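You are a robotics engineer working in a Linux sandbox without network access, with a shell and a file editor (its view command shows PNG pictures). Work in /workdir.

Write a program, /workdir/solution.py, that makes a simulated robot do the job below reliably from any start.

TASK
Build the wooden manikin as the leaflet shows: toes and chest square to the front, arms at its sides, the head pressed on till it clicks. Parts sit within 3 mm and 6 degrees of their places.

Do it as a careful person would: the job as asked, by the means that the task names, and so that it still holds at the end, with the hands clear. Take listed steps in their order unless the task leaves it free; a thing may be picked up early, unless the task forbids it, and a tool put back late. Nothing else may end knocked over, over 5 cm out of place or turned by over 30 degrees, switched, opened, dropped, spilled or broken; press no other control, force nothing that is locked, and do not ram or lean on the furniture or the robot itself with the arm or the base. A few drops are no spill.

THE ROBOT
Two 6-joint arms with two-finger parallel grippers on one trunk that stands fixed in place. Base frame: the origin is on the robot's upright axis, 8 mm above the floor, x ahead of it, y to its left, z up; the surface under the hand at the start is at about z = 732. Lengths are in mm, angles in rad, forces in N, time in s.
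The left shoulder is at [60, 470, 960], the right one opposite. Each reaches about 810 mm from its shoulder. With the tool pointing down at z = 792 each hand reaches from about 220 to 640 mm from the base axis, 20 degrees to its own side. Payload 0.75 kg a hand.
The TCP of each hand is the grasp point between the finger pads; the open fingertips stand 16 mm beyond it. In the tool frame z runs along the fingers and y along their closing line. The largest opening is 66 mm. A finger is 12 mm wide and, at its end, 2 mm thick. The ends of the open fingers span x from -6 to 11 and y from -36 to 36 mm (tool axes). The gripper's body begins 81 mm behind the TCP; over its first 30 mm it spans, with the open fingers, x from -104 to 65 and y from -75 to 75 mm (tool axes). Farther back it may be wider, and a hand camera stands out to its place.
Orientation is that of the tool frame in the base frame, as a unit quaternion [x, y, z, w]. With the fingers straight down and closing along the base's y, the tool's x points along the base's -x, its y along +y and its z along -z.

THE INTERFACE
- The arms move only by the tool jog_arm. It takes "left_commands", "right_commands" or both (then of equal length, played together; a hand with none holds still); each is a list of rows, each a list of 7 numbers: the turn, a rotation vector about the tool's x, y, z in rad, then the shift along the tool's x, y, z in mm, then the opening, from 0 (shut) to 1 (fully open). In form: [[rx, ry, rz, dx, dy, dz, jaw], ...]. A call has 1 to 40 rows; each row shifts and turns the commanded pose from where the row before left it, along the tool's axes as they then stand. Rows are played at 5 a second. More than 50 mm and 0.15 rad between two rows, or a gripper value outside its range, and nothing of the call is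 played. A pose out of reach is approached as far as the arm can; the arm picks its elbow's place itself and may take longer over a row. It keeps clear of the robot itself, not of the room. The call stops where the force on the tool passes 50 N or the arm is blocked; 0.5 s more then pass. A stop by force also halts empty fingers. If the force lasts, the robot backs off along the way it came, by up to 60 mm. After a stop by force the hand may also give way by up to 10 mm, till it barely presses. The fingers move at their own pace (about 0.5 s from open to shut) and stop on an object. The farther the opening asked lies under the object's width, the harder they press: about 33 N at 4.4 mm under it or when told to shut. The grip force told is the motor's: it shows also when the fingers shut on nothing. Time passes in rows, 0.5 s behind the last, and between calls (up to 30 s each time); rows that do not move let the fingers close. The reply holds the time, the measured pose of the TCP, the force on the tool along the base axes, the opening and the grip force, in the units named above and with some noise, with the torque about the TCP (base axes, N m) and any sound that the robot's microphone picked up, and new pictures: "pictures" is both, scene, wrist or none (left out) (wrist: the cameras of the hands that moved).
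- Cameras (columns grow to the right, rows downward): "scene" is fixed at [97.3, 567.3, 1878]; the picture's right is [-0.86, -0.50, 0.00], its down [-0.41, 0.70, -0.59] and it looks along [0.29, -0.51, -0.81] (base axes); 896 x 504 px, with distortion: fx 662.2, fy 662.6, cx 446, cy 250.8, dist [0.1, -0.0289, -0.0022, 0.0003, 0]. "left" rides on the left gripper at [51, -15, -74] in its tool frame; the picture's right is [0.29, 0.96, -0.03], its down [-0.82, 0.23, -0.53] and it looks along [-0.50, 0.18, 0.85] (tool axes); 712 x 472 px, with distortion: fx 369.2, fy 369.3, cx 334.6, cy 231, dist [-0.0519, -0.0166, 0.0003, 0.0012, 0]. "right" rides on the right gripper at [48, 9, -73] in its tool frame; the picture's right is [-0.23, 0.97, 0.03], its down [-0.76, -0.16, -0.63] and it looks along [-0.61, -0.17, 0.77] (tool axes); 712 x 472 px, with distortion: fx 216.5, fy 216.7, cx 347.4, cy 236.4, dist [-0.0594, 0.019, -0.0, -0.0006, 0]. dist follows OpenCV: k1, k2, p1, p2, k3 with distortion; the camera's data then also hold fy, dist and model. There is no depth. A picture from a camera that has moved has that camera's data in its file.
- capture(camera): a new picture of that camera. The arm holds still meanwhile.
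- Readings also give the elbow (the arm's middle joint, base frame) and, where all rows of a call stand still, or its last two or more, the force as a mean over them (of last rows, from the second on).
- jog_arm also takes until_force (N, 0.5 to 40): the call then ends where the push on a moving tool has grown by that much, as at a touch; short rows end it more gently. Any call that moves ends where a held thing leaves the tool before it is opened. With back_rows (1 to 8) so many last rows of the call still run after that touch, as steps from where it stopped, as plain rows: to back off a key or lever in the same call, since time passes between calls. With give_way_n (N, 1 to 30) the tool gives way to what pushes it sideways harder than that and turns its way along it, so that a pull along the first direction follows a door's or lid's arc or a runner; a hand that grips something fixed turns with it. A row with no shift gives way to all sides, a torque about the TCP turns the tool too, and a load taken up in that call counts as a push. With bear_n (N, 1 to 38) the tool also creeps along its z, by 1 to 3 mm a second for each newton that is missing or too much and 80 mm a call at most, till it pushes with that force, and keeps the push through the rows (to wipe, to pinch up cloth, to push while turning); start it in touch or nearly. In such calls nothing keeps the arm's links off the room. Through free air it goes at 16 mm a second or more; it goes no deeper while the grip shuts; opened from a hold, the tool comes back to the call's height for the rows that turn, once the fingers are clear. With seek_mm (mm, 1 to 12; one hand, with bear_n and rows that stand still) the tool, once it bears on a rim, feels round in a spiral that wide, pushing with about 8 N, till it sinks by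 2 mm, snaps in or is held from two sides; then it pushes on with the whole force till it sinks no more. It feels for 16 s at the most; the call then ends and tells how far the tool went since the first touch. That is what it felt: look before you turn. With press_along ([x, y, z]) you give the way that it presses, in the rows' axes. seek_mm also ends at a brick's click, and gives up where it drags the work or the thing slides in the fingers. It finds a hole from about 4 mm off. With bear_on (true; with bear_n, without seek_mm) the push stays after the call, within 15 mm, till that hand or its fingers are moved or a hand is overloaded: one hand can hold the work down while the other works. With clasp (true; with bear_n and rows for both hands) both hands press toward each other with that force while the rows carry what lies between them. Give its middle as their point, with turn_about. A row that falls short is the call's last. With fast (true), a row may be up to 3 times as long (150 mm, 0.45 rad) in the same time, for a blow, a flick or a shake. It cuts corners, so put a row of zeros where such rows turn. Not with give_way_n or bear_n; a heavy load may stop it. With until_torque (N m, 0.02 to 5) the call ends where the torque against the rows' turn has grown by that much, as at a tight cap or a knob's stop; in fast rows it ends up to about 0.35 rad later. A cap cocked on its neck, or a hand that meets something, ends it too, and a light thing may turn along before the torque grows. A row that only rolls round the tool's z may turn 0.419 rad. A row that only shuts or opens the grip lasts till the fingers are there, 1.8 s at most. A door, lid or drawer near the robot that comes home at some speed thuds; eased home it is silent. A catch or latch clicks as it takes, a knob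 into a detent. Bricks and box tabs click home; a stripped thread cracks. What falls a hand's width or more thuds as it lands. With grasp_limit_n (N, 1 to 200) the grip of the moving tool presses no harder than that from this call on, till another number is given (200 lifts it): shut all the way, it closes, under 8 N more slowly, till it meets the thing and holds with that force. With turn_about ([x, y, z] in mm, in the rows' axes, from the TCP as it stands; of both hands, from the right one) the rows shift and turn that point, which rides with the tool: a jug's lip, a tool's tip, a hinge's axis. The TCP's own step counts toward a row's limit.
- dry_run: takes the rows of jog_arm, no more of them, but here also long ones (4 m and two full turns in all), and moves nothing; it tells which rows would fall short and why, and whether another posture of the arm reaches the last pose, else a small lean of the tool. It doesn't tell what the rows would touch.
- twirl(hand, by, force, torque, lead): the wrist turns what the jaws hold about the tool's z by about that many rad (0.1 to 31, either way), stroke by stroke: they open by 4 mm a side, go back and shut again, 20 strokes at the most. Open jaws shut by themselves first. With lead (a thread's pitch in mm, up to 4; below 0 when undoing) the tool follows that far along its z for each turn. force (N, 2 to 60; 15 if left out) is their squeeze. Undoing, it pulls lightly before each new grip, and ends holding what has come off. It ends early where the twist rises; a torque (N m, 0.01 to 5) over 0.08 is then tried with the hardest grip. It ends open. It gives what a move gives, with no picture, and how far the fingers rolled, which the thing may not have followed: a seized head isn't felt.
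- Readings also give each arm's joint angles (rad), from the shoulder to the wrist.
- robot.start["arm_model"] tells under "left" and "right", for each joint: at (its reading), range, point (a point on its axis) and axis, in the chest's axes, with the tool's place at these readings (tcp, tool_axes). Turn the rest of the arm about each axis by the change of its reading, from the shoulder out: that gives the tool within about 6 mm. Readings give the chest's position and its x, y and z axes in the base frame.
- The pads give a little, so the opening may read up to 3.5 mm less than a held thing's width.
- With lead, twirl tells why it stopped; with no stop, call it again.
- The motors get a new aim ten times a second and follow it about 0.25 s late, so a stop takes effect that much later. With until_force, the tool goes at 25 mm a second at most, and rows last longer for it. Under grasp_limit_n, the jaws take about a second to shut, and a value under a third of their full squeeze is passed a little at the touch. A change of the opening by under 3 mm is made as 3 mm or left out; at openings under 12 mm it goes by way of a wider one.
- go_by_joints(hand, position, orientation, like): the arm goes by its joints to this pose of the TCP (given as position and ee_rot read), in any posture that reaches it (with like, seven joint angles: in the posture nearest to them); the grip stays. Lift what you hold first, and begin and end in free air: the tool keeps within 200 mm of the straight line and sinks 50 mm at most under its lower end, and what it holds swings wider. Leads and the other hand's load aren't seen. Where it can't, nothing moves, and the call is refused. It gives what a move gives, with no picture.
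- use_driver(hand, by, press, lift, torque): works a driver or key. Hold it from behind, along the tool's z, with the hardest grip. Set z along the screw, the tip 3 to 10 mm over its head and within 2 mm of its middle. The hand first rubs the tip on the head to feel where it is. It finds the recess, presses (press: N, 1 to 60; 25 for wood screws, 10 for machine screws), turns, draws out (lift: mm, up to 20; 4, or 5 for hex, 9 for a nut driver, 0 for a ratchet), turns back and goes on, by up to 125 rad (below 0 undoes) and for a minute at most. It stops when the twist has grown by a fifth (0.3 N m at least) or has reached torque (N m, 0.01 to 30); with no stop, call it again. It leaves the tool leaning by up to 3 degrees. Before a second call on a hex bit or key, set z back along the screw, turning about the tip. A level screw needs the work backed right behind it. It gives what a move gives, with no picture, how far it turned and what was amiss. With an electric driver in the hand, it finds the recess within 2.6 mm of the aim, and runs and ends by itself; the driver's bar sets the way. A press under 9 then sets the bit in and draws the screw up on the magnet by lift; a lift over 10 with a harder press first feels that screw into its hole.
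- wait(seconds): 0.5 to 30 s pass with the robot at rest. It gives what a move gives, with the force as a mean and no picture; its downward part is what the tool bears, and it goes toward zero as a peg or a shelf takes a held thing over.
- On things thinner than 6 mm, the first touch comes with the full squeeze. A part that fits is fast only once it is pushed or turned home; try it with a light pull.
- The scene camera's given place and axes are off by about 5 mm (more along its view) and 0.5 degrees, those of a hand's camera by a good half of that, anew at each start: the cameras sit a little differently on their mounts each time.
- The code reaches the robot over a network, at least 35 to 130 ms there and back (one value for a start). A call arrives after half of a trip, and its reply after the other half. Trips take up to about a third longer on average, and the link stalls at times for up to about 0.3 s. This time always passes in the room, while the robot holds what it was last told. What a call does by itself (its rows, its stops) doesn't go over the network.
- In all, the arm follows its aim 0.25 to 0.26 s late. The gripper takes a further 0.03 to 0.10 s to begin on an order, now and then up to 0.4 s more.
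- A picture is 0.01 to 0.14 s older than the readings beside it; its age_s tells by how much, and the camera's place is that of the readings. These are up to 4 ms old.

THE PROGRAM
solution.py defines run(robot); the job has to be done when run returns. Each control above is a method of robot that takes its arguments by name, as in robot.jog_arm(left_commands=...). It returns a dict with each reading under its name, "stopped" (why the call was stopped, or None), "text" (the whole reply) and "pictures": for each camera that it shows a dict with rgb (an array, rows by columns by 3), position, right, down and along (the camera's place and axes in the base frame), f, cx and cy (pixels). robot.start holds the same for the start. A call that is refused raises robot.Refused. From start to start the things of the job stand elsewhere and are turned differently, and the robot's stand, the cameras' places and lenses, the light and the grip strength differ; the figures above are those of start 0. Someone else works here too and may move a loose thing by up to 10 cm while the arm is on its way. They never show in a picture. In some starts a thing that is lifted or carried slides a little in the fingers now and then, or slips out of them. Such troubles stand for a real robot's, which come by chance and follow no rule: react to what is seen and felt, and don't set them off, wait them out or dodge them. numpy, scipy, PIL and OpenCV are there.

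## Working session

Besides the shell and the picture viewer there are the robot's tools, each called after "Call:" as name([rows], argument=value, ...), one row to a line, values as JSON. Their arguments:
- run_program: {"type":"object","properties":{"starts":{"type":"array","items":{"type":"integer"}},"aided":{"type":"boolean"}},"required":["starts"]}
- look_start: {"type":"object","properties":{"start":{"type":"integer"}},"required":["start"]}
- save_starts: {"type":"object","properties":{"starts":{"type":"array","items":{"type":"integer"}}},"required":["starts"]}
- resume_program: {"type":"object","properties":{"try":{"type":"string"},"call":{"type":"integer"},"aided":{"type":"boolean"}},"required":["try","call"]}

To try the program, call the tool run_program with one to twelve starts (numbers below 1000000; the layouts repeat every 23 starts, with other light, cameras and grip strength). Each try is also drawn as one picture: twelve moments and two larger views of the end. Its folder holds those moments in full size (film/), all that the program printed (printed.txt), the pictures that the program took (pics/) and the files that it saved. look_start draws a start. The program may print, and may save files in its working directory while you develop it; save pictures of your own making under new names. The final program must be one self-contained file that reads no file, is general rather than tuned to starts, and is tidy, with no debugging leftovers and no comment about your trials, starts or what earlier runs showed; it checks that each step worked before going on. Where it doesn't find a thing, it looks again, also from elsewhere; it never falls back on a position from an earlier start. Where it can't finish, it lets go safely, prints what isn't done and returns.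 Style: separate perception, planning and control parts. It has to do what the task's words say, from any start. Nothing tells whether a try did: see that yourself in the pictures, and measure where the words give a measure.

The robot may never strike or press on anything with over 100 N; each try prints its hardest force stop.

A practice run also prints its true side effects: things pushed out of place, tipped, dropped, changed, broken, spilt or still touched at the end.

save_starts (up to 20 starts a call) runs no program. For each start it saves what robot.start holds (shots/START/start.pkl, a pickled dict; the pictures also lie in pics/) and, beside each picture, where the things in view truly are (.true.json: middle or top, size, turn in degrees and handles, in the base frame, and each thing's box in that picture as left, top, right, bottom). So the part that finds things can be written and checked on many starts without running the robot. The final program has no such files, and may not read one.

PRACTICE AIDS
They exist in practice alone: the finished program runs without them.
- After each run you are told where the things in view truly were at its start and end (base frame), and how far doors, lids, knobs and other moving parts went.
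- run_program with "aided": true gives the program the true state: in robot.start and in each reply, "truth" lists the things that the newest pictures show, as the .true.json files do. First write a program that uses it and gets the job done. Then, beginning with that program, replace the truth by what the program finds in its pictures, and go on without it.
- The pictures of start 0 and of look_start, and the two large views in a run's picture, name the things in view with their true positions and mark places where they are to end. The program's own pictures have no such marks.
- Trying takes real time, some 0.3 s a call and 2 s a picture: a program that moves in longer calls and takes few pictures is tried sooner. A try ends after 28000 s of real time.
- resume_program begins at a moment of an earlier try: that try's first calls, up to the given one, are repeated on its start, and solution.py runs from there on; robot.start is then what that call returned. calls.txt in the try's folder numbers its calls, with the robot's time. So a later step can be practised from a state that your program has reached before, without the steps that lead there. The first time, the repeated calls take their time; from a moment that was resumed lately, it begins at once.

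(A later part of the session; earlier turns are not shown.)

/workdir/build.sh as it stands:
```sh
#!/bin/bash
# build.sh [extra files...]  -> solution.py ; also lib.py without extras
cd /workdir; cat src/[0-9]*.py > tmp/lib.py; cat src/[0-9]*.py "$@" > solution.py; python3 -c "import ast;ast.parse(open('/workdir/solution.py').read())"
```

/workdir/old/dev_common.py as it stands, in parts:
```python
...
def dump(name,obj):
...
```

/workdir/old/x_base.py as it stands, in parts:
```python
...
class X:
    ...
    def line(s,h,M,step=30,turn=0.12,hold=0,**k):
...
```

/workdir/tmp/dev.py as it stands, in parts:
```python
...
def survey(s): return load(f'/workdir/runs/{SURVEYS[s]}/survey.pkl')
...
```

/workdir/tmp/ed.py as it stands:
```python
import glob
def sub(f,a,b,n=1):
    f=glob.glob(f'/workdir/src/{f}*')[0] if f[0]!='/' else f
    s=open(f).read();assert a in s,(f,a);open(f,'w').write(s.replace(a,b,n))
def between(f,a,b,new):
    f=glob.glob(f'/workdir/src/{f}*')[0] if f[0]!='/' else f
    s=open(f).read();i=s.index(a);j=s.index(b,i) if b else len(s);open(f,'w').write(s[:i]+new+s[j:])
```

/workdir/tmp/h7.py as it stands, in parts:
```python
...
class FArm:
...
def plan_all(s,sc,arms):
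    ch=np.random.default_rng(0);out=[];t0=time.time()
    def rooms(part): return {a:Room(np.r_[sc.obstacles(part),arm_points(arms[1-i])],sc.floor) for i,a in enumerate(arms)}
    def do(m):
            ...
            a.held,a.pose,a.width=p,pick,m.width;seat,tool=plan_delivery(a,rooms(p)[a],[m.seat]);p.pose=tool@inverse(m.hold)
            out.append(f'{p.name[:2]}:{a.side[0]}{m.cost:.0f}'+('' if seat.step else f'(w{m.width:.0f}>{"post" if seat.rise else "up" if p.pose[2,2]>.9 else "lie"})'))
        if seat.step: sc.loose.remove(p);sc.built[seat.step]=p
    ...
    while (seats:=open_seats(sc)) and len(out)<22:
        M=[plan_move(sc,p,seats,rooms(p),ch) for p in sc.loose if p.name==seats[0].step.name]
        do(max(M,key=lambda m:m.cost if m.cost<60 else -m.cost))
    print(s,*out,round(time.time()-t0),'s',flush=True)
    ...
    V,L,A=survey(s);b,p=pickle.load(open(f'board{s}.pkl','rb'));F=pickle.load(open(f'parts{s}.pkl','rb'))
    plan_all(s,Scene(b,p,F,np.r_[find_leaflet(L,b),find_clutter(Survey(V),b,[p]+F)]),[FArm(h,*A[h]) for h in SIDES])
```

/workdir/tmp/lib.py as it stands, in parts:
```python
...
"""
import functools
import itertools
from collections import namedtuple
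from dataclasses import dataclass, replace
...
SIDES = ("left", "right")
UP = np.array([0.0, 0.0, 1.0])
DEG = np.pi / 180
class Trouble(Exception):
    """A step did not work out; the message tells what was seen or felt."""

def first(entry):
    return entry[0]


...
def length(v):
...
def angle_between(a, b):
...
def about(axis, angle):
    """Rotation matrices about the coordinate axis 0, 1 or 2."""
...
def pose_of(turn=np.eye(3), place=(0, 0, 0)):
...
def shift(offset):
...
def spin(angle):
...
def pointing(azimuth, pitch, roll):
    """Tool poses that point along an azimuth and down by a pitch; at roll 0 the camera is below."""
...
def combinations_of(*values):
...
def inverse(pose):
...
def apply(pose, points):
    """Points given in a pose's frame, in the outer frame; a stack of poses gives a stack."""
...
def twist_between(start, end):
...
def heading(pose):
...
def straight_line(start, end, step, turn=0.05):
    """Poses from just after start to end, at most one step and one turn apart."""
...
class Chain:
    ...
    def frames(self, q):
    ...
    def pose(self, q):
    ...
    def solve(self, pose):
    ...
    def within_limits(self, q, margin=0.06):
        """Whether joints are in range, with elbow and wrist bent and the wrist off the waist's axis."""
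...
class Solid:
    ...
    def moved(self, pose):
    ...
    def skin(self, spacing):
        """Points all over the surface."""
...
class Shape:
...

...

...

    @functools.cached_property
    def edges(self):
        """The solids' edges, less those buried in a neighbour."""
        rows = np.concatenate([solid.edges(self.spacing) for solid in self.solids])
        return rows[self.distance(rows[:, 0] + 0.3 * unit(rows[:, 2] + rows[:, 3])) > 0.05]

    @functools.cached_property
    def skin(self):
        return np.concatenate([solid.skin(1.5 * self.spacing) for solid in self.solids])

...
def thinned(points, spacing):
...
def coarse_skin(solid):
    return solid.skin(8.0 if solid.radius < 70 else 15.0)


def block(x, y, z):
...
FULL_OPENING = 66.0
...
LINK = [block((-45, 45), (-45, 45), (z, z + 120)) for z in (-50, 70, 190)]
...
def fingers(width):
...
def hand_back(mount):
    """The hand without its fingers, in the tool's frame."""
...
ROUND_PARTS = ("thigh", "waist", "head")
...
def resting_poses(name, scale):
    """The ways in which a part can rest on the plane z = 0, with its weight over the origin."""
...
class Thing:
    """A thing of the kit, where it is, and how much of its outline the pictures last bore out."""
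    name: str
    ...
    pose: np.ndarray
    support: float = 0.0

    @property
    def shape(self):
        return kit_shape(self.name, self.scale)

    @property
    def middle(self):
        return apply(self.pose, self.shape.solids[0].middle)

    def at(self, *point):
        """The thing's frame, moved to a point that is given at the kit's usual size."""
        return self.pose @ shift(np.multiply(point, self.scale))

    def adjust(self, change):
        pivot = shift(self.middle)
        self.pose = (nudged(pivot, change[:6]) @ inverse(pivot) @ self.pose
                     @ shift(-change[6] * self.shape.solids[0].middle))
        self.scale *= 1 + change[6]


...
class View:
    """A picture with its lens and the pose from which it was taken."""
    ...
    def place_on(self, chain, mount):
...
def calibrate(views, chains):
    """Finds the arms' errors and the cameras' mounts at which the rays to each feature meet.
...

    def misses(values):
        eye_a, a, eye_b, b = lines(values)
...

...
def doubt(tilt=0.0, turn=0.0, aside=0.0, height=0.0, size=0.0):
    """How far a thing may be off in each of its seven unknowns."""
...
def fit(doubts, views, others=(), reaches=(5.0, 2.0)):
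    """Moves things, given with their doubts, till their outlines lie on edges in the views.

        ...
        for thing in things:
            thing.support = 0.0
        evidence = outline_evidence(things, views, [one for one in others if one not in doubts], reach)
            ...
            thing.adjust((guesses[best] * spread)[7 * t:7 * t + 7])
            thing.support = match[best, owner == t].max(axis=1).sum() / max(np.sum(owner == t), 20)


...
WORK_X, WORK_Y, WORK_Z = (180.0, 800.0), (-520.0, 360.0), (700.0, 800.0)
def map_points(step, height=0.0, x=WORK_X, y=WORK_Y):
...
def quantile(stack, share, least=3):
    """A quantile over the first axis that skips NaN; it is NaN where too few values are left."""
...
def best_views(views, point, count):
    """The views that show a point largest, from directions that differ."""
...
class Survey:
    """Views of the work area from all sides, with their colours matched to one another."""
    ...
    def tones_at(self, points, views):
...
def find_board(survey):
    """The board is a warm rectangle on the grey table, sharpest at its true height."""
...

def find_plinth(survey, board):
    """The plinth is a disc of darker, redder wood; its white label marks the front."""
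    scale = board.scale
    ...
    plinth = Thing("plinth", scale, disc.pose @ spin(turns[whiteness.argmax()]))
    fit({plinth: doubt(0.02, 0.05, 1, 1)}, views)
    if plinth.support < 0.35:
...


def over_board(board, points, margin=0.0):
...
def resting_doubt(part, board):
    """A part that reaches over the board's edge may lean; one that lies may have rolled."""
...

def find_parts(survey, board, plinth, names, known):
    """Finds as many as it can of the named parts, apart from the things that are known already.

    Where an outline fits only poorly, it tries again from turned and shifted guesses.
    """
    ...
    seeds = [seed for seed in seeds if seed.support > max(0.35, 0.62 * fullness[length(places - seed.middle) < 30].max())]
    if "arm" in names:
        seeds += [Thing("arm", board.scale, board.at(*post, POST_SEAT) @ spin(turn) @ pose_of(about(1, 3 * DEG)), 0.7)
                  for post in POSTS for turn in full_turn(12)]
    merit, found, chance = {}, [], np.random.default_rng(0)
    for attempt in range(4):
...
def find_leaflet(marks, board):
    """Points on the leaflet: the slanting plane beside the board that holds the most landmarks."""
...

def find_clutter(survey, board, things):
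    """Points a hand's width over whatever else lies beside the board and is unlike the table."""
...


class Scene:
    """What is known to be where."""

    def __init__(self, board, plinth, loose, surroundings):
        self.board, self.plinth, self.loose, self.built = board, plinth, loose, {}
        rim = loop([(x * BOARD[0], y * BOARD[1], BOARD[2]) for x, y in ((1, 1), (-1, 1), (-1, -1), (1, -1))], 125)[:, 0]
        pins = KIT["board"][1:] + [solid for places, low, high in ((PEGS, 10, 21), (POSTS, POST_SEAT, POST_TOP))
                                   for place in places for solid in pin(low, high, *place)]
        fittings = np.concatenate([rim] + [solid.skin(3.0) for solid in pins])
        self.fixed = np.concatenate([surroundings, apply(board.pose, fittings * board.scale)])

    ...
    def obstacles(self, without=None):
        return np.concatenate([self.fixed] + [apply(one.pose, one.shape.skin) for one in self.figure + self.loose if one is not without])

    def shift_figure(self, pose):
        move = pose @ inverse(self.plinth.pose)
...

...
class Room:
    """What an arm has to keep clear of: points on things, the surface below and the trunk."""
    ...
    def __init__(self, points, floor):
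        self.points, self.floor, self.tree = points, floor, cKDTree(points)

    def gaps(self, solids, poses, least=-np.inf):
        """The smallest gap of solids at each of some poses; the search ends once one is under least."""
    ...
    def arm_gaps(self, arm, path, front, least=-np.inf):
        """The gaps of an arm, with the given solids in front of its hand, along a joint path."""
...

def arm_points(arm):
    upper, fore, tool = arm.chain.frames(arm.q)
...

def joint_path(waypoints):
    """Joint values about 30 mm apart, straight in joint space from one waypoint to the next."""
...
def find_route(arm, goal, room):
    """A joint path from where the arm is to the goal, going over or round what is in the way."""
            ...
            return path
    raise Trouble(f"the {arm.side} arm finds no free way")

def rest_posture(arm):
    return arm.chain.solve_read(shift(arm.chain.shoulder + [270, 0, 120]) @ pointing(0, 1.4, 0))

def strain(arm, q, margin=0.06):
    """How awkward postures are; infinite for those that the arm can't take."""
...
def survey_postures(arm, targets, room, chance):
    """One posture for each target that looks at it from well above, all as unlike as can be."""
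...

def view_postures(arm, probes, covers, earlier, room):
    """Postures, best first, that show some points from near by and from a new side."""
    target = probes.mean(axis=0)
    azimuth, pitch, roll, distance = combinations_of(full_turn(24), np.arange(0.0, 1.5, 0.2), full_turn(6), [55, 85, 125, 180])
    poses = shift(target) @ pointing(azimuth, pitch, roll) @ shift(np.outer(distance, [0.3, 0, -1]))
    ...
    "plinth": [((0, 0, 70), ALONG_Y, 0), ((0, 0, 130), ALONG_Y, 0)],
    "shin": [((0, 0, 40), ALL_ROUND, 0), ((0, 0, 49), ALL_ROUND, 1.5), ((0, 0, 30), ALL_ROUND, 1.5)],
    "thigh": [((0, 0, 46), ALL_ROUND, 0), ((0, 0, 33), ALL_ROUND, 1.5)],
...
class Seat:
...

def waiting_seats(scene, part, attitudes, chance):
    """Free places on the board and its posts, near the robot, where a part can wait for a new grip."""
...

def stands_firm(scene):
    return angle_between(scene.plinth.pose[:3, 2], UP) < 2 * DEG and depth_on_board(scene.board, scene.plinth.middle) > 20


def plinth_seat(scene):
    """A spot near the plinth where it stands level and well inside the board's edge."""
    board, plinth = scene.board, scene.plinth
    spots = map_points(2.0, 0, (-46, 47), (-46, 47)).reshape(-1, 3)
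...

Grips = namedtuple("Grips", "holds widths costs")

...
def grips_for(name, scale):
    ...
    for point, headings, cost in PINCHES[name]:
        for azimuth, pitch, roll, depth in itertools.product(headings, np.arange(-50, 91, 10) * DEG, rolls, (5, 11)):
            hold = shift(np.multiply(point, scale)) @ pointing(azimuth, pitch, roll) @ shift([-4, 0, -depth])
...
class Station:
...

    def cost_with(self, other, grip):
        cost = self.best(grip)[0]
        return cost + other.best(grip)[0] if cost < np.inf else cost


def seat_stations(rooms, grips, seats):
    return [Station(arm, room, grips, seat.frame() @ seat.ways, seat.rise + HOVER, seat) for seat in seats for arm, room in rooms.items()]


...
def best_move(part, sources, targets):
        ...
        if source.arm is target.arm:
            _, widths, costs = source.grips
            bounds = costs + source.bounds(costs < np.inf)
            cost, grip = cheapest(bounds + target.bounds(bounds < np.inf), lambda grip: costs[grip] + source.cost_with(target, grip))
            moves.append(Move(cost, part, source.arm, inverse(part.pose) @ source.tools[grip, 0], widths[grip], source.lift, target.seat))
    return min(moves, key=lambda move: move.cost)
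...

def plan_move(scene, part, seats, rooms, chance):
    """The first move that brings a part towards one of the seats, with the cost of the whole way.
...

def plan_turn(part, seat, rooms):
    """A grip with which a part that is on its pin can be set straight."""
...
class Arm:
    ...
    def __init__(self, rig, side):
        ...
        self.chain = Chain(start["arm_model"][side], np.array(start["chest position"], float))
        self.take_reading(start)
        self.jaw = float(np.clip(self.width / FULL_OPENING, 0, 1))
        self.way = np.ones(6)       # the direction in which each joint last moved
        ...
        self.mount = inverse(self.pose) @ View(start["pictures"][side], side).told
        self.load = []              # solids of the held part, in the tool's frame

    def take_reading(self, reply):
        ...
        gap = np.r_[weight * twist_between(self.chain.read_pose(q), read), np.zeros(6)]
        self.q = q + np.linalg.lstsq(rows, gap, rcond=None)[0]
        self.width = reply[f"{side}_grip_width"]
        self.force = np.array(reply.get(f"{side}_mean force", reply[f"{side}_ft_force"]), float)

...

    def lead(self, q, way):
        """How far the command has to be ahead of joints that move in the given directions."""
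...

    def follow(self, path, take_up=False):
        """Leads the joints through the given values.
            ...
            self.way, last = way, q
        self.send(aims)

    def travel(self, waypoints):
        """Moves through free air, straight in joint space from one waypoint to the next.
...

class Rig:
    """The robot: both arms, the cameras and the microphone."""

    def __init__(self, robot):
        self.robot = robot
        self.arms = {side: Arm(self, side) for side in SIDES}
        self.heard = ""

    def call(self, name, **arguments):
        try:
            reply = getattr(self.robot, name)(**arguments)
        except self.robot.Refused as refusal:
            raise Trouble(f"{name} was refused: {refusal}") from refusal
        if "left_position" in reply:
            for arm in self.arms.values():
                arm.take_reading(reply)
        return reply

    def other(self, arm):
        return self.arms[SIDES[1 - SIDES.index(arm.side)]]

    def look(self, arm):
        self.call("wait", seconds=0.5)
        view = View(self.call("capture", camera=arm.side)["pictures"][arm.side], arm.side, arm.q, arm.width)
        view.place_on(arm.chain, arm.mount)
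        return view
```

View /workdir/tmp/m1.png

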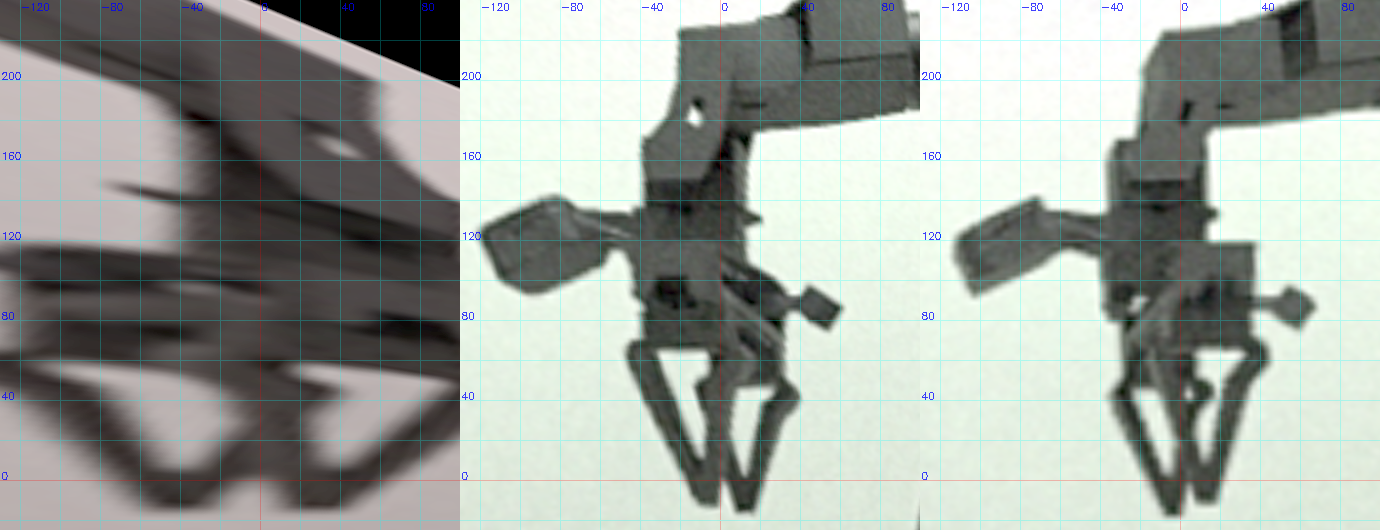

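```bash
cd /workdir/tmp && python3 - <<'EOF'
from ed import *
# ---- shapes / scene
sub('20','solid.skin(8.0 if solid.radius < 70 else 15.0)','solid.skin(4.0 if solid.radius < 65 else 12.0)')
between('34','def find_clutter','class Scene:','''def find_clutter(survey, board, things, marks):
    """Points on top of whatever else lies beside the board.

    The first set covers all that is unlike the table, shadows too; the second only what is plain.
    """
    points = map_points(4.0, board.pose[2, 3] + 20)
    stack = survey.tones_at(points, survey.views)
    table = np.nanmedian(stack[:, over_board(board, points, 90) & ~over_board(board, points, 10)], axis=(0, 1))
    odd = np.nan_to_num(quantile(length((stack - table) / [0.2, 0.12, 0.12]), 0.5), nan=np.inf)
    kit = cKDTree(np.concatenate([apply(one.pose, one.shape.skin) for one in things])[:, :2])

    def elsewhere(places):
        return ~over_board(board, places, 25) & (apply(inverse(board.pose), places)[..., 1] > -110) & (kit.query(places[..., :2])[0] > 40)

    wide, plain = (ndimage.binary_opening((odd > level) & elsewhere(points)) for level in (0.9, 4.0))
    peaks = thinned(marks[elsewhere(marks) & (np.abs(marks[:, 2] - points[0, 0, 2] - 75) < 35)], 25.0)
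    peaks = (peaks[:, None] + map_points(10.0, 0, (-20, 21), (-20, 21)).reshape(-1, 3)).reshape(-1, 3)
    return (np.concatenate([thinned(points[ndimage.binary_dilation(wide, iterations=3)], 8.0) + 48 * UP, peaks]),
            thinned(points[plain], 8.0) + 38 * UP)


''')
sub('34','loose, surroundings):\n','loose, leaflet, clutter):\n')
sub('34','plinth, loose, {}\n','plinth, loose, {}\n        self.clutter, self.cramped = clutter, False\n')
sub('34','np.concatenate([surroundings, apply','np.concatenate([leaflet, apply')
sub('34','np.concatenate([self.fixed] + [apply','np.concatenate([self.fixed, self.clutter[self.cramped]]\n                              + [apply')
# ---- planning
between('40','def arm_points','def joint_path','''def arm_points(arm, q, width):
    upper, fore, tool = arm.chain.frames(q)
    hand = fingers(round(min(width + PLAY, FULL_OPENING))) + hand_back(arm.mount)
    return np.concatenate([apply(pose, coarse_skin(solid)) for pose, solids in ((upper, LINK), (fore, LINK), (tool, hand)) for solid in solids])


''')
sub('40','''    def gaps(self''','''    def beside(self, arm, q, width):
        """The same room with another arm in it."""
        return Room(np.concatenate([self.points, arm_points(arm, q, width)]), self.floor)

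    def gaps(self''')
sub('40','cKDTree(points)','cKDTree(points, balanced_tree=False)')
sub('40','shift(arm.chain.shoulder + [270, 0, 120]) @ pointing(0, 1.4, 0))','shift(arm.chain.shoulder) @ spin(-0.25 * np.sign(arm.chain.shoulder[1]))\n                                @ shift([250, 0, 120]) @ pointing(0, 1.4, 0))')
sub('40','[55, 85, 125, 180]','[55, 85, 125, 180, 280]')
sub('42','((0, 0, 30), ALL_ROUND, 1.5)],','((0, 0, 30), ALL_ROUND, 1.5), ((0, -20, 4), ALL_ROUND, 5)],')
sub('42','np.arange(-50, 91, 10)','np.arange(-70, 91, 10)')
sub('42','''    def cost_with''','''    @functools.cached_property
    def choice(self):
        """A mixed choice of good grips, with their costs."""
        costs = self.grips.costs
        order = costs + self.bounds(costs < np.inf) + np.random.default_rng(0).uniform(0, 25, len(costs))
        rated = ((grip, costs[grip] + self.best(grip)[0]) for grip in np.argsort(order)[:np.isfinite(order).sum()])
        return dict(itertools.islice((entry for entry in rated if entry[1] < np.inf), 24))

    def cost_with''')
between('42','def plan_move','def plan_turn','''def plan_meeting(room, giver, hold, width, targets, chance):
    """The cost and the posture at which an arm best offers its part to the other arm."""
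    count = 1500
    tools = pose_of(Rotation.random(count, chance).as_matrix(), chance.uniform([300, -150, 1000], [500, 150, 1150], (count, 3)))
    postures = giver.chain.solve(tools)
    easy = np.flatnonzero(strain(giver, postures) < 3)
    easy = easy[room.arm_gaps(giver, postures[easy], [block((-90, 90), (-90, 90), (-80, 90))]) > 25]
    best = np.inf, None
    for target in targets:
        for grip, cost in target.choice.items() if target.arm is not giver else ():
            taker = Station(target.arm, room, Grips(*(column[[grip]] for column in target.grips)), tools[easy] @ inverse(hold), 0.0)
            taker.bounds(np.array([True]))
            costs = cost + taker.strains[0] + strain(giver, postures[easy])
            way = costs.argmin()
            if costs[way] < best[0]:
                taker.room, taker.least_gap = room.beside(giver, postures[easy[way]], width), 4.0
                cost = costs[way] + 3 * taker.tightness(taker.tools[0, way], taker.grips.widths[0])
                best = min(best, (cost, postures[easy[way]]), key=first)
    return best


def plan_move(scene, part, seats, rooms, chance):
    """The first move that brings a part towards one of the seats, with the cost of the whole way.

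    Where no grip suits both ends well, the part is to be handed over (the move then has no seat),
    or put down where it can be gripped anew.
    """
    grips = grips_for(part.name, part.scale)
    sources, targets = part_stations(rooms, part, 35.0 if part.name == "arm" else 25.0), seat_stations(rooms, grips, seats)
    best = best_move(part, sources, targets)
    if best.cost < 14 or part is scene.plinth:
        return best
    room = Room(scene.obstacles(without=part), scene.floor)
    for source in sources:
        for grip, cost in list(source.choice.items())[:12]:
            if cost + 6 < best.cost:
                cost += 4 + plan_meeting(room, source.arm, grips.holds[grip], grips.widths[grip], targets, chance)[0]
                best = min(best, source.move(part, grip, cost, None), key=lambda one: one.cost)
    for seat in waiting_seats(scene, part, resting_poses(part.name, part.scale), chance):
        halts = seat_stations(rooms, grips, [seat])
        move = best_move(part, sources, halts)
        if move.cost + 6 < best.cost:
            move.cost += 4 + min(best_move(part, halts, targets).cost, NO_WAY_YET + seat.rise)
            best = min(best, move, key=lambda one: one.cost)
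    return best


''')
sub('42','''            moves.append(Move(cost, part, source.arm, inverse(part.pose) @ source.tools[grip, 0], widths[grip], source.lift, target.seat))''','''            moves.append(source.move(part, grip, cost, target.seat))''')
sub('42','_, widths, costs = source.grips','costs = source.grips.costs')
sub('42','''if cost < np.inf else cost

''','''if cost < np.inf else cost

    def move(self, part, grip, cost, seat):
        return Move(cost, part, self.arm, inverse(part.pose) @ self.tools[grip, 0], self.grips.widths[grip], self.lift, seat)

''')
f='/workdir/tmp/h7.py'
sub(f,'np.r_[find_leaflet(L,b),find_clutter(Survey(V),b,[p]+F)]','find_leaflet(L,b),find_clutter(Survey(V),b,[p]+F,L)')
sub(f,'Room(np.r_[sc.obstacles(part),arm_points(arms[1-i])],sc.floor)','Room(sc.obstacles(part),sc.floor).beside(arms[1-i],arms[1-i].q,66)')
sub(f,'''        else:
''','''        elif m.seat is None:
            R=Room(sc.obstacles(p),sc.floor);T=seat_stations(rooms(p),grips_for(p.name,p.scale),open_seats(sc));c,q=plan_meeting(R,a,m.hold,m.width,T,ch)
            out.append(f'{p.name[:2]}:{a.side[0]}{m.cost:.0f}(w{m.width:.0f}>hand)'+'!'*sc.cramped);p.pose=a.chain.pose(q)@inverse(m.hold);o=arms[1-arms.index(a)]
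            return do(best_move(p,part_stations({o:R.beside(a,q,m.width)},p,0.),T))
        else:
''')
sub(f,"else \"lie\"})'))","else \"lie\"})')+'!'*sc.cramped)")
sub(f,'''        M=[plan_move(sc,p,seats,rooms(p),ch) for p in sc.loose if p.name==seats[0].step.name]
        do(max(M,key=lambda m:m.cost if m.cost<60 else -m.cost))''','''        for sc.cramped in (False,True):
            m=max([plan_move(sc,p,seats,rooms(p),ch) for p in sc.loose if p.name==seats[0].step.name],key=lambda m:m.cost if m.cost<60 else -m.cost)
            if m.cost<np.inf: break
        do(m)''')
EOF
../build.sh; (timeout 1500 python3 h7.py 0 2 13 14 15 > o1.txt 2>&1 &  timeout 1500 python3 h7.py 16 20 133 137 > o2.txt 2>&1 & ) ; sleep 20; cat o1.txt o2.txt | cut -c1-400
```

```text
0 sh:l3 sh:r3 th:l2 th:r0 hi:l6 wa:l6 ch:l5 ar:l9(w25>post) ar:l1 ar:r1 he:r0 15 s
16 pl:r0(w27>up) sh:r3 sh:r3 th:r0 th:r0 hi:r6 wa:r3 ch:l8 ar:r12 ar:r1 he:r0 13 s
```

```bash
cd /workdir/tmp && python3 - <<'EOF'
from ed import *
sub('22','''    """A thing of the kit, where it is, and how much of its outline the pictures last bore out."""''','''    """A thing of the kit and where it is.

    So many points of its outline were last in sight, and the pictures bore out such a share of them.
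    """''')
sub('22','    support: float = 0.0\n','    support: float = 0.0\n    in_sight: int = 0\n')
sub('32','thing.support = 0.0','thing.support, thing.in_sight = 0.0, 0')
sub('32','''            thing.support = match[best, owner == t].max(axis=1).sum() / max(np.sum(owner == t), 20)
''','''            thing.in_sight = np.sum(owner == t)
            thing.support = match[best, owner == t].max(axis=1).sum() / max(thing.in_sight, 20)


def fit_from(poses, thing, spread, views, others):
    """Fits a thing from each of several poses and keeps the result that is borne out best."""
    twins = [replace(thing, pose=pose) for pose in poses]
    for twin in twins:
        fit({twin: spread}, views, [one for one in others if one is not thing])
    best = max(twins, key=lambda twin: twin.support * twin.in_sight / (twin.in_sight + 10))
    thing.pose, thing.support, thing.in_sight = best.pose, best.support, best.in_sight


def is_gone(thing, views, others):
    """Whether the views show clearly that a thing is not where it was."""
    twin = replace(thing)
    fit_from([thing.pose], twin, doubt(0.01, 0.03, 1.0, 0.5), views, [one for one in others if one is not thing])
    return twin.in_sight > 40 and twin.support < 0.3
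''')
sub('34','def find_plinth(survey, board):\n    """The plinth is a disc of darker, redder wood; its white label marks the front."""','def find_plinth(survey, board, riders=()):\n    """The plinth is a disc of darker, redder wood; its white label marks the front.\n\n    The riders are the parts that are built on it, with their poses in its frame.\n    """')
sub('34','fit({plinth: doubt(0.02, 0.05, 1, 1)}, views)','fit({plinth: doubt(0.02, 0.05, 1, 1)}, views, [replace(part, pose=plinth.pose @ part.pose) for part in riders])')
sub('34','def find_parts(survey, board, plinth, names, known):','def find_parts(survey, board, plinth, names, known, perched):')
sub('34','''    Where an outline fits only poorly, it tries again from turned and shifted guesses.''','''    Parts may rest anywhere, or sit on a pin as one of the perched guesses does. Where an outline
    fits only poorly, it tries again from turned and shifted guesses.''')
between('34','    if "arm" in names:\n        seeds','    merit, found','    seeds += perched\n')
sub('34','''    def __init__(self, board, plinth, loose, leaflet, clutter):
        self.board, self.plinth, self.loose, self.built = board, plinth, loose, {}
        self.clutter, self.cramped = clutter, False
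''','''    def __init__(self, board, plinth, leaflet):
        self.board, self.plinth, self.loose, self.built = board, plinth, [], {}
        self.clutter, self.cramped = np.zeros((2, 0, 3)), False
''')
sub('34','self.clutter[self.cramped]','self.clutter[int(self.cramped)]')
# ---- control
sub('50','''        self.take_reading(start)
''','''        self.held = None            # the thing in the fingers
        self.take_reading(start)
''')
sub('50',"        self.load = []              # solids of the held part, in the tool's frame\n",'')
sub('50','''        self.q = q + np.linalg.lstsq(rows, gap, rcond=None)[0]
        self.width = reply[f"{side}_grip_width"]
''','''        q += np.linalg.lstsq(rows, gap, rcond=None)[0]
        if self.held:
            self.held.pose = self.chain.pose(q) @ inverse(self.hold)
        self.q, self.width = q, reply[f"{side}_grip_width"]
''')
between('50','    @property\n    def front','    def lead','''    @property
    def hold(self):
        """The tool's pose in the frame of the held thing."""
        return inverse(self.held.pose) @ self.pose

    @property
    def front(self):
        """The fingers and what they hold, in the tool's frame."""
        load = [solid.moved(inverse(self.hold)) for solid in self.held.shape.solids] if self.held else []
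        return fingers(round(self.width)) + load

    @property
    def covers(self):
        """The arm as it may stand in a camera's way: poses, solids and margins."""
        _, fore, tool = self.chain.frames(self.q)
        return [(tool, fingers(round(self.width)) + hand_back(self.mount), 2.0), (fore, LINK, 0.0)]

''')
between('50','    def travel','    def miss','''    def travel(self, path):
        """Moves through free air along a joint path, and eases into its end."""
        path = np.array([self.q, *path])
        self.follow([*path[1:-1], *(path[-1] + share * (path[-2] - path[-1]) for share in (0.4, 0.1, 0.0))])
        if np.abs(self.q - path[-1]).max() > 0.06:
            self.anchor(path[-1])

    def slide(self, goal, step=3.0, **options):
        """Moves the tool along a straight line."""
        path = np.array([self.q, *self.chain.solve(straight_line(self.pose, goal, step))])
        if not self.chain.within_limits(path[1:], -0.01).all() or np.abs(np.diff(path, axis=0)).max() > 0.5:
            raise Trouble(f"the {self.side} arm cannot follow a straight line there")
        idle = np.abs(path - self.q).max(axis=0) < 8e-4
        path[:, idle] = self.q[idle]
        self.follow(path[1:], take_up=True, **options)

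''')
sub('50','def follow(self, path, take_up=False):','def follow(self, path, take_up=False, **options):')
sub('50','        self.send(aims)\n','        self.send(aims, **options)\n')
between('50','class Rig:',None,'''class Rig:
    """The robot in its scene: moves the arms clear of all things and takes pictures with them."""

    def __init__(self, robot):
        self.robot, self.scene, self.heard = robot, None, ""
        self.arms = [Arm(self, side) for side in SIDES]
        self.chance = np.random.default_rng(0)

    def call(self, name, **arguments):
        try:
            reply = getattr(self.robot, name)(**arguments)
        except self.robot.Refused as refusal:
            raise Trouble(f"{name} was refused: {refusal}") from refusal
        if "left_position" in reply:
            for arm in self.arms:
                arm.take_reading(reply)
        return reply

    def other(self, arm):
        return self.arms[1 - self.arms.index(arm)]

    def room(self, arm, without=None):
        other = self.other(arm)
        return Room(self.scene.obstacles(without or arm.held), self.scene.floor).beside(other, other.q, other.width)

    def rooms(self, part):
        return {arm: self.room(arm, part) for arm in self.arms}

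    def go(self, arm, q):
        if not arm.chain.within_limits(q, 0.0):
            raise Trouble(f"the {arm.side} arm cannot reach there")
        if np.abs(arm.q - q).max() > 0.01:
            arm.travel(find_route(arm, q, self.room(arm)))

    def rest(self, *arms):
        for arm in arms:
            self.go(arm, rest_posture(arm))
            if arm.jaw < 1 and not arm.held:
                arm.set_jaw(FULL_OPENING)

    def look(self, arm):
        self.call("wait", seconds=0.5)
        view = View(self.call("capture", camera=arm.side)["pictures"][arm.side], arm.side, arm.q, arm.width)
        view.place_on(arm.chain, arm.mount)
        view.other_hand = self.other(arm).covers
        return view

    def look_at(self, arm, thing, earlier, count, also=()):
        """The earlier views and some new ones of a thing, and also of some points, from other sides."""
        probes = np.array([*apply(thing.pose, self.chance.choice(thing.shape.filling, 6)), *also])
        covers = [(one.pose, one.shape.solids, -2.0) for one in self.scene.things if one is not thing] + self.other(arm).covers
        views = list(earlier)
        for _ in range(count):
            for q in itertools.islice(view_postures(arm, probes, covers, views, self.room(arm)), 0, 40, 10):
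                with contextlib.suppress(NoWay):
                    self.go(arm, q)
                    views.append(self.look(arm))
                    break
        return views

    def watch(self, arm, thing, also=()):
        """Views of a thing: one from the hand that works on it, and two from the other hand."""
        views = self.look_at(self.other(arm), thing, [self.look(arm)], 2, also)
        self.rest(self.other(arm))
        return views

    def overview(self, columns):
        """Views of the whole work area by both arms, taken from well above all that may be there."""
        targets = np.array(combinations_of([370, 490, 610], np.linspace(-330, 170, columns), [np.mean(WORK_Z)])).T
        points = block((680, 700), WORK_Y, (900, 1030)).skin(20)
        if self.scene:
            points = np.concatenate([points, self.scene.obstacles()])
        views = []
        for arm in self.arms:
            room = Room(points, lambda places: WORK_Z[1] + 125).beside(self.other(arm), self.other(arm).q, FULL_OPENING)
            for q in survey_postures(arm, targets, room, self.chance):
                with contextlib.suppress(NoWay):
                    arm.travel(find_route(arm, q, room))
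                    views.append(self.look(arm))
            arm.travel(find_route(arm, rest_posture(arm), room))
        return views


''')
sub('00','import functools','import contextlib\nimport functools')
sub('00','import namedtuple','import Counter, namedtuple')
sub('00','''def first(entry)''','''class NoWay(Trouble):
    """No free way was found, and nothing has moved."""


def first(entry)''')
sub('40','raise Trouble(f"the {arm.side} arm finds no free way")','raise NoWay(f"the {arm.side} arm finds no free way")')
EOF
cat > ../src/52_handling.py <<'EOF'
# ======================================================================================
# Control: handling parts
# ======================================================================================

GRIP_FORCE = 20.0
SEEN = 0.4      # the least support at which a thing counts as seen


def require_seen(*things):
    for thing in things:
        if thing.support < SEEN:
            raise Trouble(f"the {thing.name} is not seen where it should be")


def grasp(rig, move):
    """Closes a hand on a part, after looking whether it and its neighbours are still in place."""
    scene, arm, part = rig.scene, move.arm, move.part
    giver, planned = rig.other(arm), part.pose @ move.hold
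    views = rig.look_at(arm, part, [Viewpoint((planned @ arm.mount)[:3, 3])], 1)
    arm.set_jaw(move.width + PLAY)
    rig.go(arm, arm.chain.solve(planned @ shift(-UP * APPROACH)))
    views.append(rig.look(arm))
    fit({part: doubt(0.1, 0.1, 2, 2) if giver.held else resting_doubt(part, scene.board)}, views, scene.things)
    require_seen(part)
    for thing in [scene.plinth, *scene.loose]:
        if length(thing.middle - part.middle) < 200 and is_gone(thing, views, scene.things):
            raise Trouble(f"the {thing.name} is no longer where it was")
    if length((part.pose @ move.hold - planned)[:3, 3]) > 6:
        raise Trouble(f"the {part.name} is not quite where it was")
    for back in (30, 14):
        arm.slide(part.pose @ move.hold @ shift(-UP * back))
    views.append(rig.look(arm))
    if is_gone(part, views[-1:], scene.things):
        raise Trouble(f"the {part.name} is no longer before the fingers")
    fit({part: doubt(0.02, 0.05, 1, 1)}, views, scene.things, (2.5,))
    goal = part.pose @ move.hold
    arm.slide(goal @ shift(-UP * 2), 2.0)
    arm.settle(goal, axis=goal[:3, 1], within=(0.8, 1.0, 0.02), tries=6)
    arm.set_jaw(0, GRIP_FORCE)
    if not max(0.6 * move.width - 3, 0.8) < arm.width < move.width + 4:
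        raise Trouble(f"the fingers closed to {arm.width:.0f} mm on the {part.name}, which is {move.width:.0f} mm wide")
    arm.held = part
    if giver.held:
        let_go(giver)
        rig.rest(giver)


def let_go(arm):
    arm.held = None
    arm.set_jaw(arm.width + PLAY + 1.5)
    arm.slide(arm.pose @ shift(-UP * APPROACH))


def locate_held(rig, arm, views):
    """Finds a held part in the views; it may have slid, or swung about the line between the pads."""
    part, hold, things = arm.held, arm.hold, rig.scene.things
    fit({part: doubt(0.06, 0.12, 1.5, 1.5)}, views, things)
    if part.support < 0.55:
        slips = [pose_of(about(1, angle), [x + 4, 0, z + 8]) @ shift([-4, 0, -8])
                 for angle, x, z in rig.chance.standard_t(3, (40, 3)) * [0.3, 3, 3]]
        fit_from([part.pose, *(arm.pose @ slips @ inverse(hold))], part, doubt(0.1, 0.3, 2, 2), views, things)
    require_seen(part)


def locate_on_seat(scene, part, seat, views):
    """Measures a part against the pin that it is to sit on."""
    owner, doubts = seat.owner, {part: doubt(0.03, 0.06, 1.5, 1.5)}
    if seat.step:
        plinth = replace(scene.plinth, pose=shift(scene.plinth.pose[:3, 3]) @ spin(heading(scene.plinth.pose)))
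        fit({plinth: doubt(0, 0.04, 3, 0.5)}, views, [one for one in scene.things if one is not scene.plinth])
        if plinth.support > SEEN:
            scene.shift_figure(plinth.pose)
        doubts[owner] = doubt(0.006, 0.01, 0.7, 0.5) if owner is scene.plinth else doubt(0.015, 0.05, 1.5, 0.7)
    fit(doubts, views, scene.things, (3.5, 1.8))
    require_seen(*doubts)


def lower(arm, seat, height):
    """Leads the held part down to a height over its seat; tells whether it got there unhindered."""
    part, behind = arm.held, 0.0
    for _ in range(30):
        now = seat.offset(part).height
        if now < height + 0.7 or behind > 4.5:
            break
        aim = max(height, now - (3.5 if abs(now - seat.rise) < 9 else 18))
        arm.slide(seat.nearest(part, aim) @ arm.hold, 2.0)
        behind = 0.8 * behind + seat.offset(part).height - aim + 0.5 * (aim == height)
    return seat.offset(part).height < height + 2.5


def aim_at_seat(arm, seat, height):
    goal = seat.nearest(arm.held, height) @ arm.hold
    if length((goal - arm.pose)[:3, 3]) > 2:
        arm.slide(goal, 2.0)
    arm.settle(goal, inverse(arm.hold)[:3, 3], within=(0.5, 1.5, 0.01))


def measure_held(rig, arm, seat):
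    part = arm.held
    views = rig.watch(arm, part, [part.pose[:3, 3] + UP * z for z in (2, -3, -14)] if seat.rise else ())
    locate_held(rig, arm, views)
    locate_on_seat(rig.scene, part, seat, views)
    return seat.offset(part)


def thread(rig, arm, seat):
    """Brings the held part from over a pin onto it, and down to just over its seat."""
    for _ in range(6):
        offset = measure_held(rig, arm, seat)
        if offset.height < seat.rise - 4 and offset.aside < 2:
            if offset.height < 8:
                return
        elif offset.height < seat.rise + 3:
            arm.slide(shift(UP * (seat.rise + 8 - offset.height)) @ arm.pose)
            continue
        elif offset.aside > 6 or offset.tilt > 0.1 or abs(offset.turn) > 0.2:
            aim_at_seat(arm, seat, max(offset.height, seat.rise + 10))
            continue
        else:
            aim_at_seat(arm, seat, seat.rise + 3)
        lower(arm, seat, 4.0)
    raise Trouble(f"the {arm.held.name} does not go onto its pin")


def set_down(rig, arm, seat):
    """Sets the held part, which is just over its seat, straight and down, and lets go of it."""
    aim_at_seat(arm, seat, min(seat.offset(arm.held).height, 4.0))
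    lower(arm, seat, 0.0)
    let_go(arm)


def put(rig, arm, seat, tool):
    """Carries the held part to a seat, at which the tool will be about in the given pose."""
    rig.go(arm, arm.chain.solve(shift(UP * (seat.rise + HOVER)) @ tool))
    if seat.rise:
        arm.slide(shift(UP * (seat.rise + 12)) @ tool)
        thread(rig, arm, seat)
    else:
        measure_held(rig, arm, seat)
    set_down(rig, arm, seat)


def press_head(rig):
    raise NotImplementedError


EOF
cat > ../src/60_job.py <<'EOF'
# ======================================================================================
# The job
# ======================================================================================

class Job:
    """Decides from what is known about the scene what is to be done next."""

    def __init__(self, robot):
        self.rig, self.scene = Rig(robot), None
        self.clicked, self.checked, self.corrections = False, set(), Counter()
        self.stale = False

    def explore(self):
        """Calibrates the arms and finds all things, with more views as long as that fails."""
        rig, views = self.rig, []
        for arm in rig.arms:
            arm.anchor(rest_posture(arm))
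        for tries_left in (2, 1, 0):
            views += rig.overview(3 if views else 6)
            try:
                mounts, marks = calibrate(views, {arm.side: arm.chain for arm in rig.arms})
                board = find_board(Survey(views))
                level = shift(board.pose[:3, 3]) @ spin(heading(board.pose)) @ inverse(board.pose)
                board.pose, marks = level @ board.pose, apply(level, marks)
                for arm in rig.arms:
                    arm.chain.foot, arm.mount = level @ arm.chain.foot, mounts[arm.side]
                for view in views:
                    view.pose, view.tool = level @ view.pose, level @ view.tool
                survey = Survey(views)
                self.scene = rig.scene = Scene(board, find_plinth(survey, board), find_leaflet(marks, board))
                break
            except Trouble:
                if not tries_left:
                    raise
        self.find_missing(survey)
        self.scene.clutter = find_clutter(survey, board, self.scene.things[1:], marks)

    def find_missing(self, survey):
        scene = self.scene
        known = scene.things[2:]
        names = list((Counter(step.name for step in STEPS) - Counter(part.name for part in known)).elements())
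        pins = [("arm", seat) for seat in post_seats(scene)] + [(seat.step.name, seat) for seat in open_seats(scene)]
        perched = [Thing(name, scene.board.scale, seat.frame() @ spin(turn), 0.7) for name, seat in pins if name in names
                   for turn in full_turn(1 if name in ROUND_PARTS else 12)]
        if names:
            scene.loose += find_parts(survey, scene.board, scene.plinth, names, known, perched)
        for seat in open_seats(scene):
            for part in scene.loose:
                if part.name == seat.step.name and length((seat.nearest(part) - part.pose)[:3, 3]) < 4:
                    scene.build(seat.step, part)

    def take_stock(self):
        """Looks the whole scene over again, and finds what has moved."""
        scene = self.scene
        self.rig.rest(*self.rig.arms)
        survey = Survey(self.rig.overview(3))
        riders = [replace(part, pose=inverse(scene.plinth.pose) @ part.pose) for part in scene.built.values()]
        scene.shift_figure(find_plinth(survey, scene.board, riders).pose)
        for part in scene.loose:
            fit({part: resting_doubt(part, scene.board)}, best_views(survey.views, part.middle, 10), scene.things)
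        scene.loose = [part for part in scene.loose if part.support > 0.5]
        self.find_missing(survey)
        self.stale = False

    def plan(self, parts, seats):
        """The next move for one of like parts; the hardest one goes first and has the choice of seats."""
        rig, scene = self.rig, self.scene
        rig.rest(*rig.arms)
        for scene.cramped in (False, True):
            moves = [plan_move(scene, part, seats, rig.rooms(part), rig.chance) for part in parts]
            move = max(moves, key=lambda move: move.cost if move.cost < NO_WAY_YET else -move.cost)
            if move.cost < np.inf:
                return move
        raise Trouble(f"no hand can take the {parts[0].name}")

    def fetch(self, parts, seats):
        if not parts:
            raise Trouble(f"the {seats[0].step.name} is not found")
        move = self.plan(parts, seats)
        grasp(self.rig, move)
        move.arm.slide(shift(UP * move.lift) @ move.arm.pose)
        self.deliver(move.arm, [move.seat] if move.seat else [])

    def deliver(self, arm, planned):
        """Brings a held part to its planned seat, else to the figure, the other hand or the board."""
        rig, scene, part, other = self.rig, self.scene, arm.held, self.rig.other(arm)
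        rig.rest(other)
        if is_gone(part, [rig.look(arm)], scene.things):
            locate_held(rig, arm, rig.watch(arm, part))
        seats, room = [plinth_seat(scene)] if part is scene.plinth else open_seats(scene), rig.room(arm)
        delivery = plan_delivery(arm, room, planned) or plan_delivery(arm, room, seats)
        if not delivery and self.hand_over(arm, seats):
            return
        for attitudes in (resting_poses(part.name, part.scale), [lowered(part)]):
            delivery = delivery or plan_delivery(arm, room, waiting_seats(scene, part, attitudes, rig.chance))
        if not delivery:
            raise Trouble(f"there is no place to put the {part.name}")
        seat, tool = delivery
        put(rig, arm, seat, tool)
        locate_on_seat(scene, part, seat, rig.watch(arm, part))
        if seat.step:
            scene.build(seat.step, part)
            self.straighten(seat.step)

    def hand_over(self, giver, seats):
        """Passes the held part to the other hand, if that hand can then seat it; tells whether it did."""
        rig, part, taker = self.rig, giver.held, self.rig.other(giver)
        room = Room(self.scene.obstacles(part), self.scene.floor)
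        targets = seat_stations({taker: room.beside(giver, rest_posture(giver), FULL_OPENING)}, grips_for(part.name, part.scale), seats)
        cost, posture = plan_meeting(room, giver, giver.hold, giver.width, targets, rig.chance)
        if cost < np.inf:
            rig.go(giver, posture)
            locate_held(rig, giver, rig.watch(giver, part))
            move = best_move(part, part_stations({taker: rig.room(taker, part)}, part, 0.0), targets)
            if move.cost < np.inf:
                grasp(rig, move)
        return taker.held is part

    def straighten(self, step):
        """Takes hold of a built part again and sets it straight, if it was seen to sit badly."""
        rig, part = self.rig, self.scene.built[step]
        while True:
            seat = seat_for(self.scene, step)
            offset = seat.offset(part)
            if abs(offset.turn) < (2.5 + 0.5 * self.corrections[step]) * DEG and (offset.height < 2.5 or step == HEAD):
                self.checked.add(step)
                return
            self.corrections[step] += 1
            rig.rest(*rig.arms)
            move = plan_turn(part, seat, rig.rooms(part))
            if move.cost == np.inf or self.corrections[step] > 6:
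                raise Trouble(f"the {part.name} cannot be set straight")
            grasp(rig, move)
            measure_held(rig, move.arm, seat)
            set_down(rig, move.arm, seat)
            locate_on_seat(self.scene, part, seat, rig.watch(move.arm, part))

    def advance(self):
        """Does the next thing that is due; tells whether there was one."""
        rig, scene = self.rig, self.scene
        if not scene:
            self.explore()
        elif holders := [arm for arm in rig.arms if arm.held]:
            self.deliver(holders[0], [])
        elif self.stale:
            self.take_stock()
        elif not scene.built and not stands_firm(scene):
            self.fetch([scene.plinth], [plinth_seat(scene)])
        elif seats := open_seats(scene):
            self.fetch([part for part in scene.loose if part.name == seats[0].step.name], seats)
        elif not self.clicked:
            self.clicked = press_head(rig)
        else:
            return False
        return True


def run(robot):
    job = Job(robot)
    while job.advance():
        pass
EOF
python3 - <<'EOF'
from ed import *
sub('34','''    def shift_figure''','''    def build(self, step, part):
        self.built[step], self.loose = part, [one for one in self.loose if one is not part]

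    def shift_figure''')
sub('40','def view_postures','Viewpoint = namedtuple("Viewpoint", "eye")\n\n\ndef view_postures')
sub('42','''def waiting_seats''','''def lowered(part):
    """A part's attitude as it is, lowered onto the plane z = 0."""
    return pose_of(part.pose[:3, :3], -UP * (part.shape.corners @ part.pose[2, :3]).min())


def waiting_seats''')
between('42','def stands_firm','def plinth_seat','')
sub('42','Grips = namedtuple','''def stands_firm(scene):
    """Whether the plinth is level, and as far from tipping over the board's edge as it needs or can be."""
    now, best = depth_on_board(scene.board, np.array([scene.plinth.pose, plinth_seat(scene).frame()])[:, :3, 3])
    return angle_between(scene.plinth.pose[:3, 2], UP) < 2 * DEG and now > min(25, 0.6 * best)


Grips = namedtuple''')
EOF
cat > ../src/dev.py <<'EOF'


import pickle,time,sys,types,os,glob,traceback
np.set_printoptions(precision=2,suppress=True,linewidth=170)
_m=types.ModuleType('lib');sys.modules['lib']=_m
for _k,_v in list(globals().items()):
    if isinstance(_v,type) and _v.__module__==Thing.__module__ and _k!='Thing' or _k in('Grips','Offset'): _v.__module__='lib'
    setattr(_m,_k,_v) if not _k.startswith('__') else None
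Thing.__module__='lib'
class D: calls=0;t0=time.time();log=open('log.txt','w');n=0;quiet=0;job=None;reply=None
def log(*a,show=False):
    t=f'{D.calls:4d} '+' '.join(f'{x:.2f}' if isinstance(x,float) else str(x) for x in a);D.log.write(t+'\n');D.log.flush()
    if show: print(t)
Rig.__getstate__=lambda s:{k:v for k,v in s.__dict__.items() if k!='robot'}
View.__getstate__=lambda s:{**{k:v for k,v in s.__dict__.items() if k not in('other_hand','lens_table','rgb')},'png':cv2.imencode('.png',s.rgb)[1],'oh':[(p,[o.corners for o in so],m) for p,so,m in s.other_hand]}
def wrapf(owner,name,before=None,after=None):
    f=owner[name] if isinstance(owner,dict) else getattr(owner,name)
    def g(*a,**k):
        c=before(*a,**k) if before else None
        r=f(*a,**k)
        if after: after(r,c,*a,**k)
        return r
    owner.__setitem__(name,g) if isinstance(owner,dict) else setattr(owner,name,g)
G=globals()
def _call(r,c,rig,name,**k):
    D.calls+=1;D.reply=r
    for l in r['text'].splitlines():
        if any(w in l.lower() for w in('sound','heard','click','thud')): log('SOUND',l,show=True)
    if r.get('stopped'): log('STOP',r['stopped'],show=True)
wrapf(Rig,'call',after=_call)
def _fit0(doubts,views,others=(),reaches=None): return [t.pose for t in doubts]
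def _fit(r,c,doubts,views,others=(),reaches=None):
    caller=sys._getframe(2).f_code.co_name
    if caller in('fit_from','find_parts','find_board','find_plinth','take_stock'): return
    D.n+=1
    log('  fit',D.n,caller,''.join(v.side[0] for v in views),*[f'{t.name} s{t.support:.2f} n{t.in_sight} r{(twist_between(p,t.pose)[:3]/DEG).round(1)} d{twist_between(p,t.pose)[3:].round(1)}' for t,p in zip(doubts,c)])
    for v in views:
        if not hasattr(v,'id'): v.id=f'v{D.n}_{views.index(v)}.pkl';pickle.dump(v,open(v.id,'wb'))
    pickle.dump((doubts,c,[v.id for v in views],list(others),reaches),open(f'fit{D.n}.pkl','wb'))
wrapf(G,'fit',_fit0,_fit)
def _ff(r,c,poses,t,*a):
    if len(poses)>1 or (t.support<.45 and t.in_sight>40): log('  fit_from',len(poses),t.name,t.support,t.in_sight)
wrapf(G,'fit_from',after=_ff)
def so(o): return f'h{o.height:.1f} a{o.aside:.1f} turn{o.turn/DEG:.1f} tilt{o.tilt/DEG:.1f}'
wrapf(G,'measure_held',after=lambda r,c,rig,arm,seat:log(' measured',so(r),'rise',float(seat.rise)))
wrapf(G,'lower',after=lambda r,c,arm,seat,h:log(' lowered',r,so(seat.offset(arm.held)),arm.force))
wrapf(G,'aim_at_seat',after=lambda r,c,arm,seat,h:log(' aimed',so(seat.offset(arm.held))))
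wrapf(G,'grasp',lambda rig,m:log('GRASP',m.part.name,m.arm.side,f'cost {m.cost:.1f} w{m.width:.1f} at',m.part.middle.round(),'dir',(m.part.pose@m.hold)[:3,2],'->',m.seat and(m.seat.step or m.seat.point)),lambda r,c,rig,m:log(' closed',m.arm.width,'err',twist_between(m.hold,m.arm.hold)[3:]))
wrapf(Job,'straighten',lambda j,st:log('PLACED',st.name,st.side,so(seat_for(j.scene,st).offset(j.scene.built[st])),f'{time.time()-D.t0:.0f}s'))
def _ck(r,c,job):
    pickle.dump(job,open(f'ck{D.calls}.pkl','wb'));log('CHECKPOINT',D.reply.get('time_s'),f'{time.time()-D.t0:.0f}s cpu {time.process_time():.0f}s')
    if not os.path.exists('scene.pkl'): pickle.dump(job,open('scene.pkl','wb'))
wrapf(Job,'advance',after=_ck)
def _fm(r,c,job,survey):
    pickle.dump((job,survey.views),open(f'survey{D.calls}.pkl','wb'));log('FOUND',*[f'{p.name}{p.support:.2f}' for p in job.scene.loose])
wrapf(Job,'find_missing',after=_fm)
_init=Job.__init__
def _jinit(self,robot):
    D.job=self
    if robot.start['time_s']>1:
        path=open('/workdir/tmp/resume.txt').read().strip();j=pickle.load(open(path,'rb'));self.__dict__.update(j.__dict__);self.rig.robot=robot
        D.calls=int(os.path.basename(path)[2:-4])
    else: _init(self,robot)
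Job.__init__=_jinit
_run=run
def run(robot):
    try: _run(robot)
    except Exception as e: log(''.join(traceback.format_exception(e)[-4:]),show=True)
    log('END',f'{time.time()-D.t0:.0f}s',show=True)
EOF
cat o1.txt o2.txt | cut -c1-400
```

```text
0 sh:l3 sh:r3 th:l2 th:r0 hi:l6 wa:l6 ch:l5 ar:l9(w25>post) ar:l1 ar:r1 he:r0 15 s
2 pl:r0(w28>up) sh:r14(w16>hand) sh:l4 sh:r7 th:l2 th:r0 hi:r5 wa:r3 ch:r3 ar:l17(w15>post) ar:l12 ar:r1 he:r0 26 s
13 pl:r0(w26>up) sh:r2 sh:r3 th:r1 thigh:NONE@[646. 122.]z1.0 hi:r4 wa:r9 ch:r0 ar:l12(w14>hand) ar:r2 ar:r1 he:r3 18 s
14 pl:l0(w27>up) sh:r4 sh:l5 th:r1 th:l1 hi:r5 wa:r4 ch:r1 ar:l3 ar:r4 he:r2 8 s
16 pl:r0(w27>up) sh:r3 sh:r3 th:r0 th:r0 hi:r6 wa:r3 ch:l8 ar:r12 ar:r1 he:r0 13 s
Traceback (most recent call last):
  File "/workdir/tmp/h7.py", line 28, in <module>
    plan_all(s,Scene(b,p,F,find_leaflet(L,b),find_clutter(Survey(V),b,[p]+F,L)),[FArm(h,*A[h]) for h in SIDES])
    ~~~~~~~~^^^^^^^^^^^^^^^^^^^^^^^^^^^^^^^^^^^^^^^^^^^^^^^^^^^^^^^^^^^^^^^^^^^^^^^^^^^^^^^^^^^^^^^^^^^^^^^^^^^
  File "/workdir/tmp/h7.py", line 23, in plan_all
    do(m)
    ~~^^^
  File "/workdir/tmp/h7.py", line 12, in do
    out.append(f'{p.name[:2]}:{a.side[0]}{m.cost:.0f}(w{m.width:.0f}>hand)'+'!'*sc.cramped);p.pose=a.chain.pose(q)@inverse(m.hold);o=arms[1-arms.index(a)]
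                                                                                                   ~~~~~~~~~~~~^^^
  File "/workdir/tmp/lib.py", line 191, in pose
    return self.foot @ self.read_pose(q + self.offsets)
                                      ~~^~~~~~~~~~~~~~
TypeError: unsupported operand type(s) for +: 'NoneType' and 'float'
```

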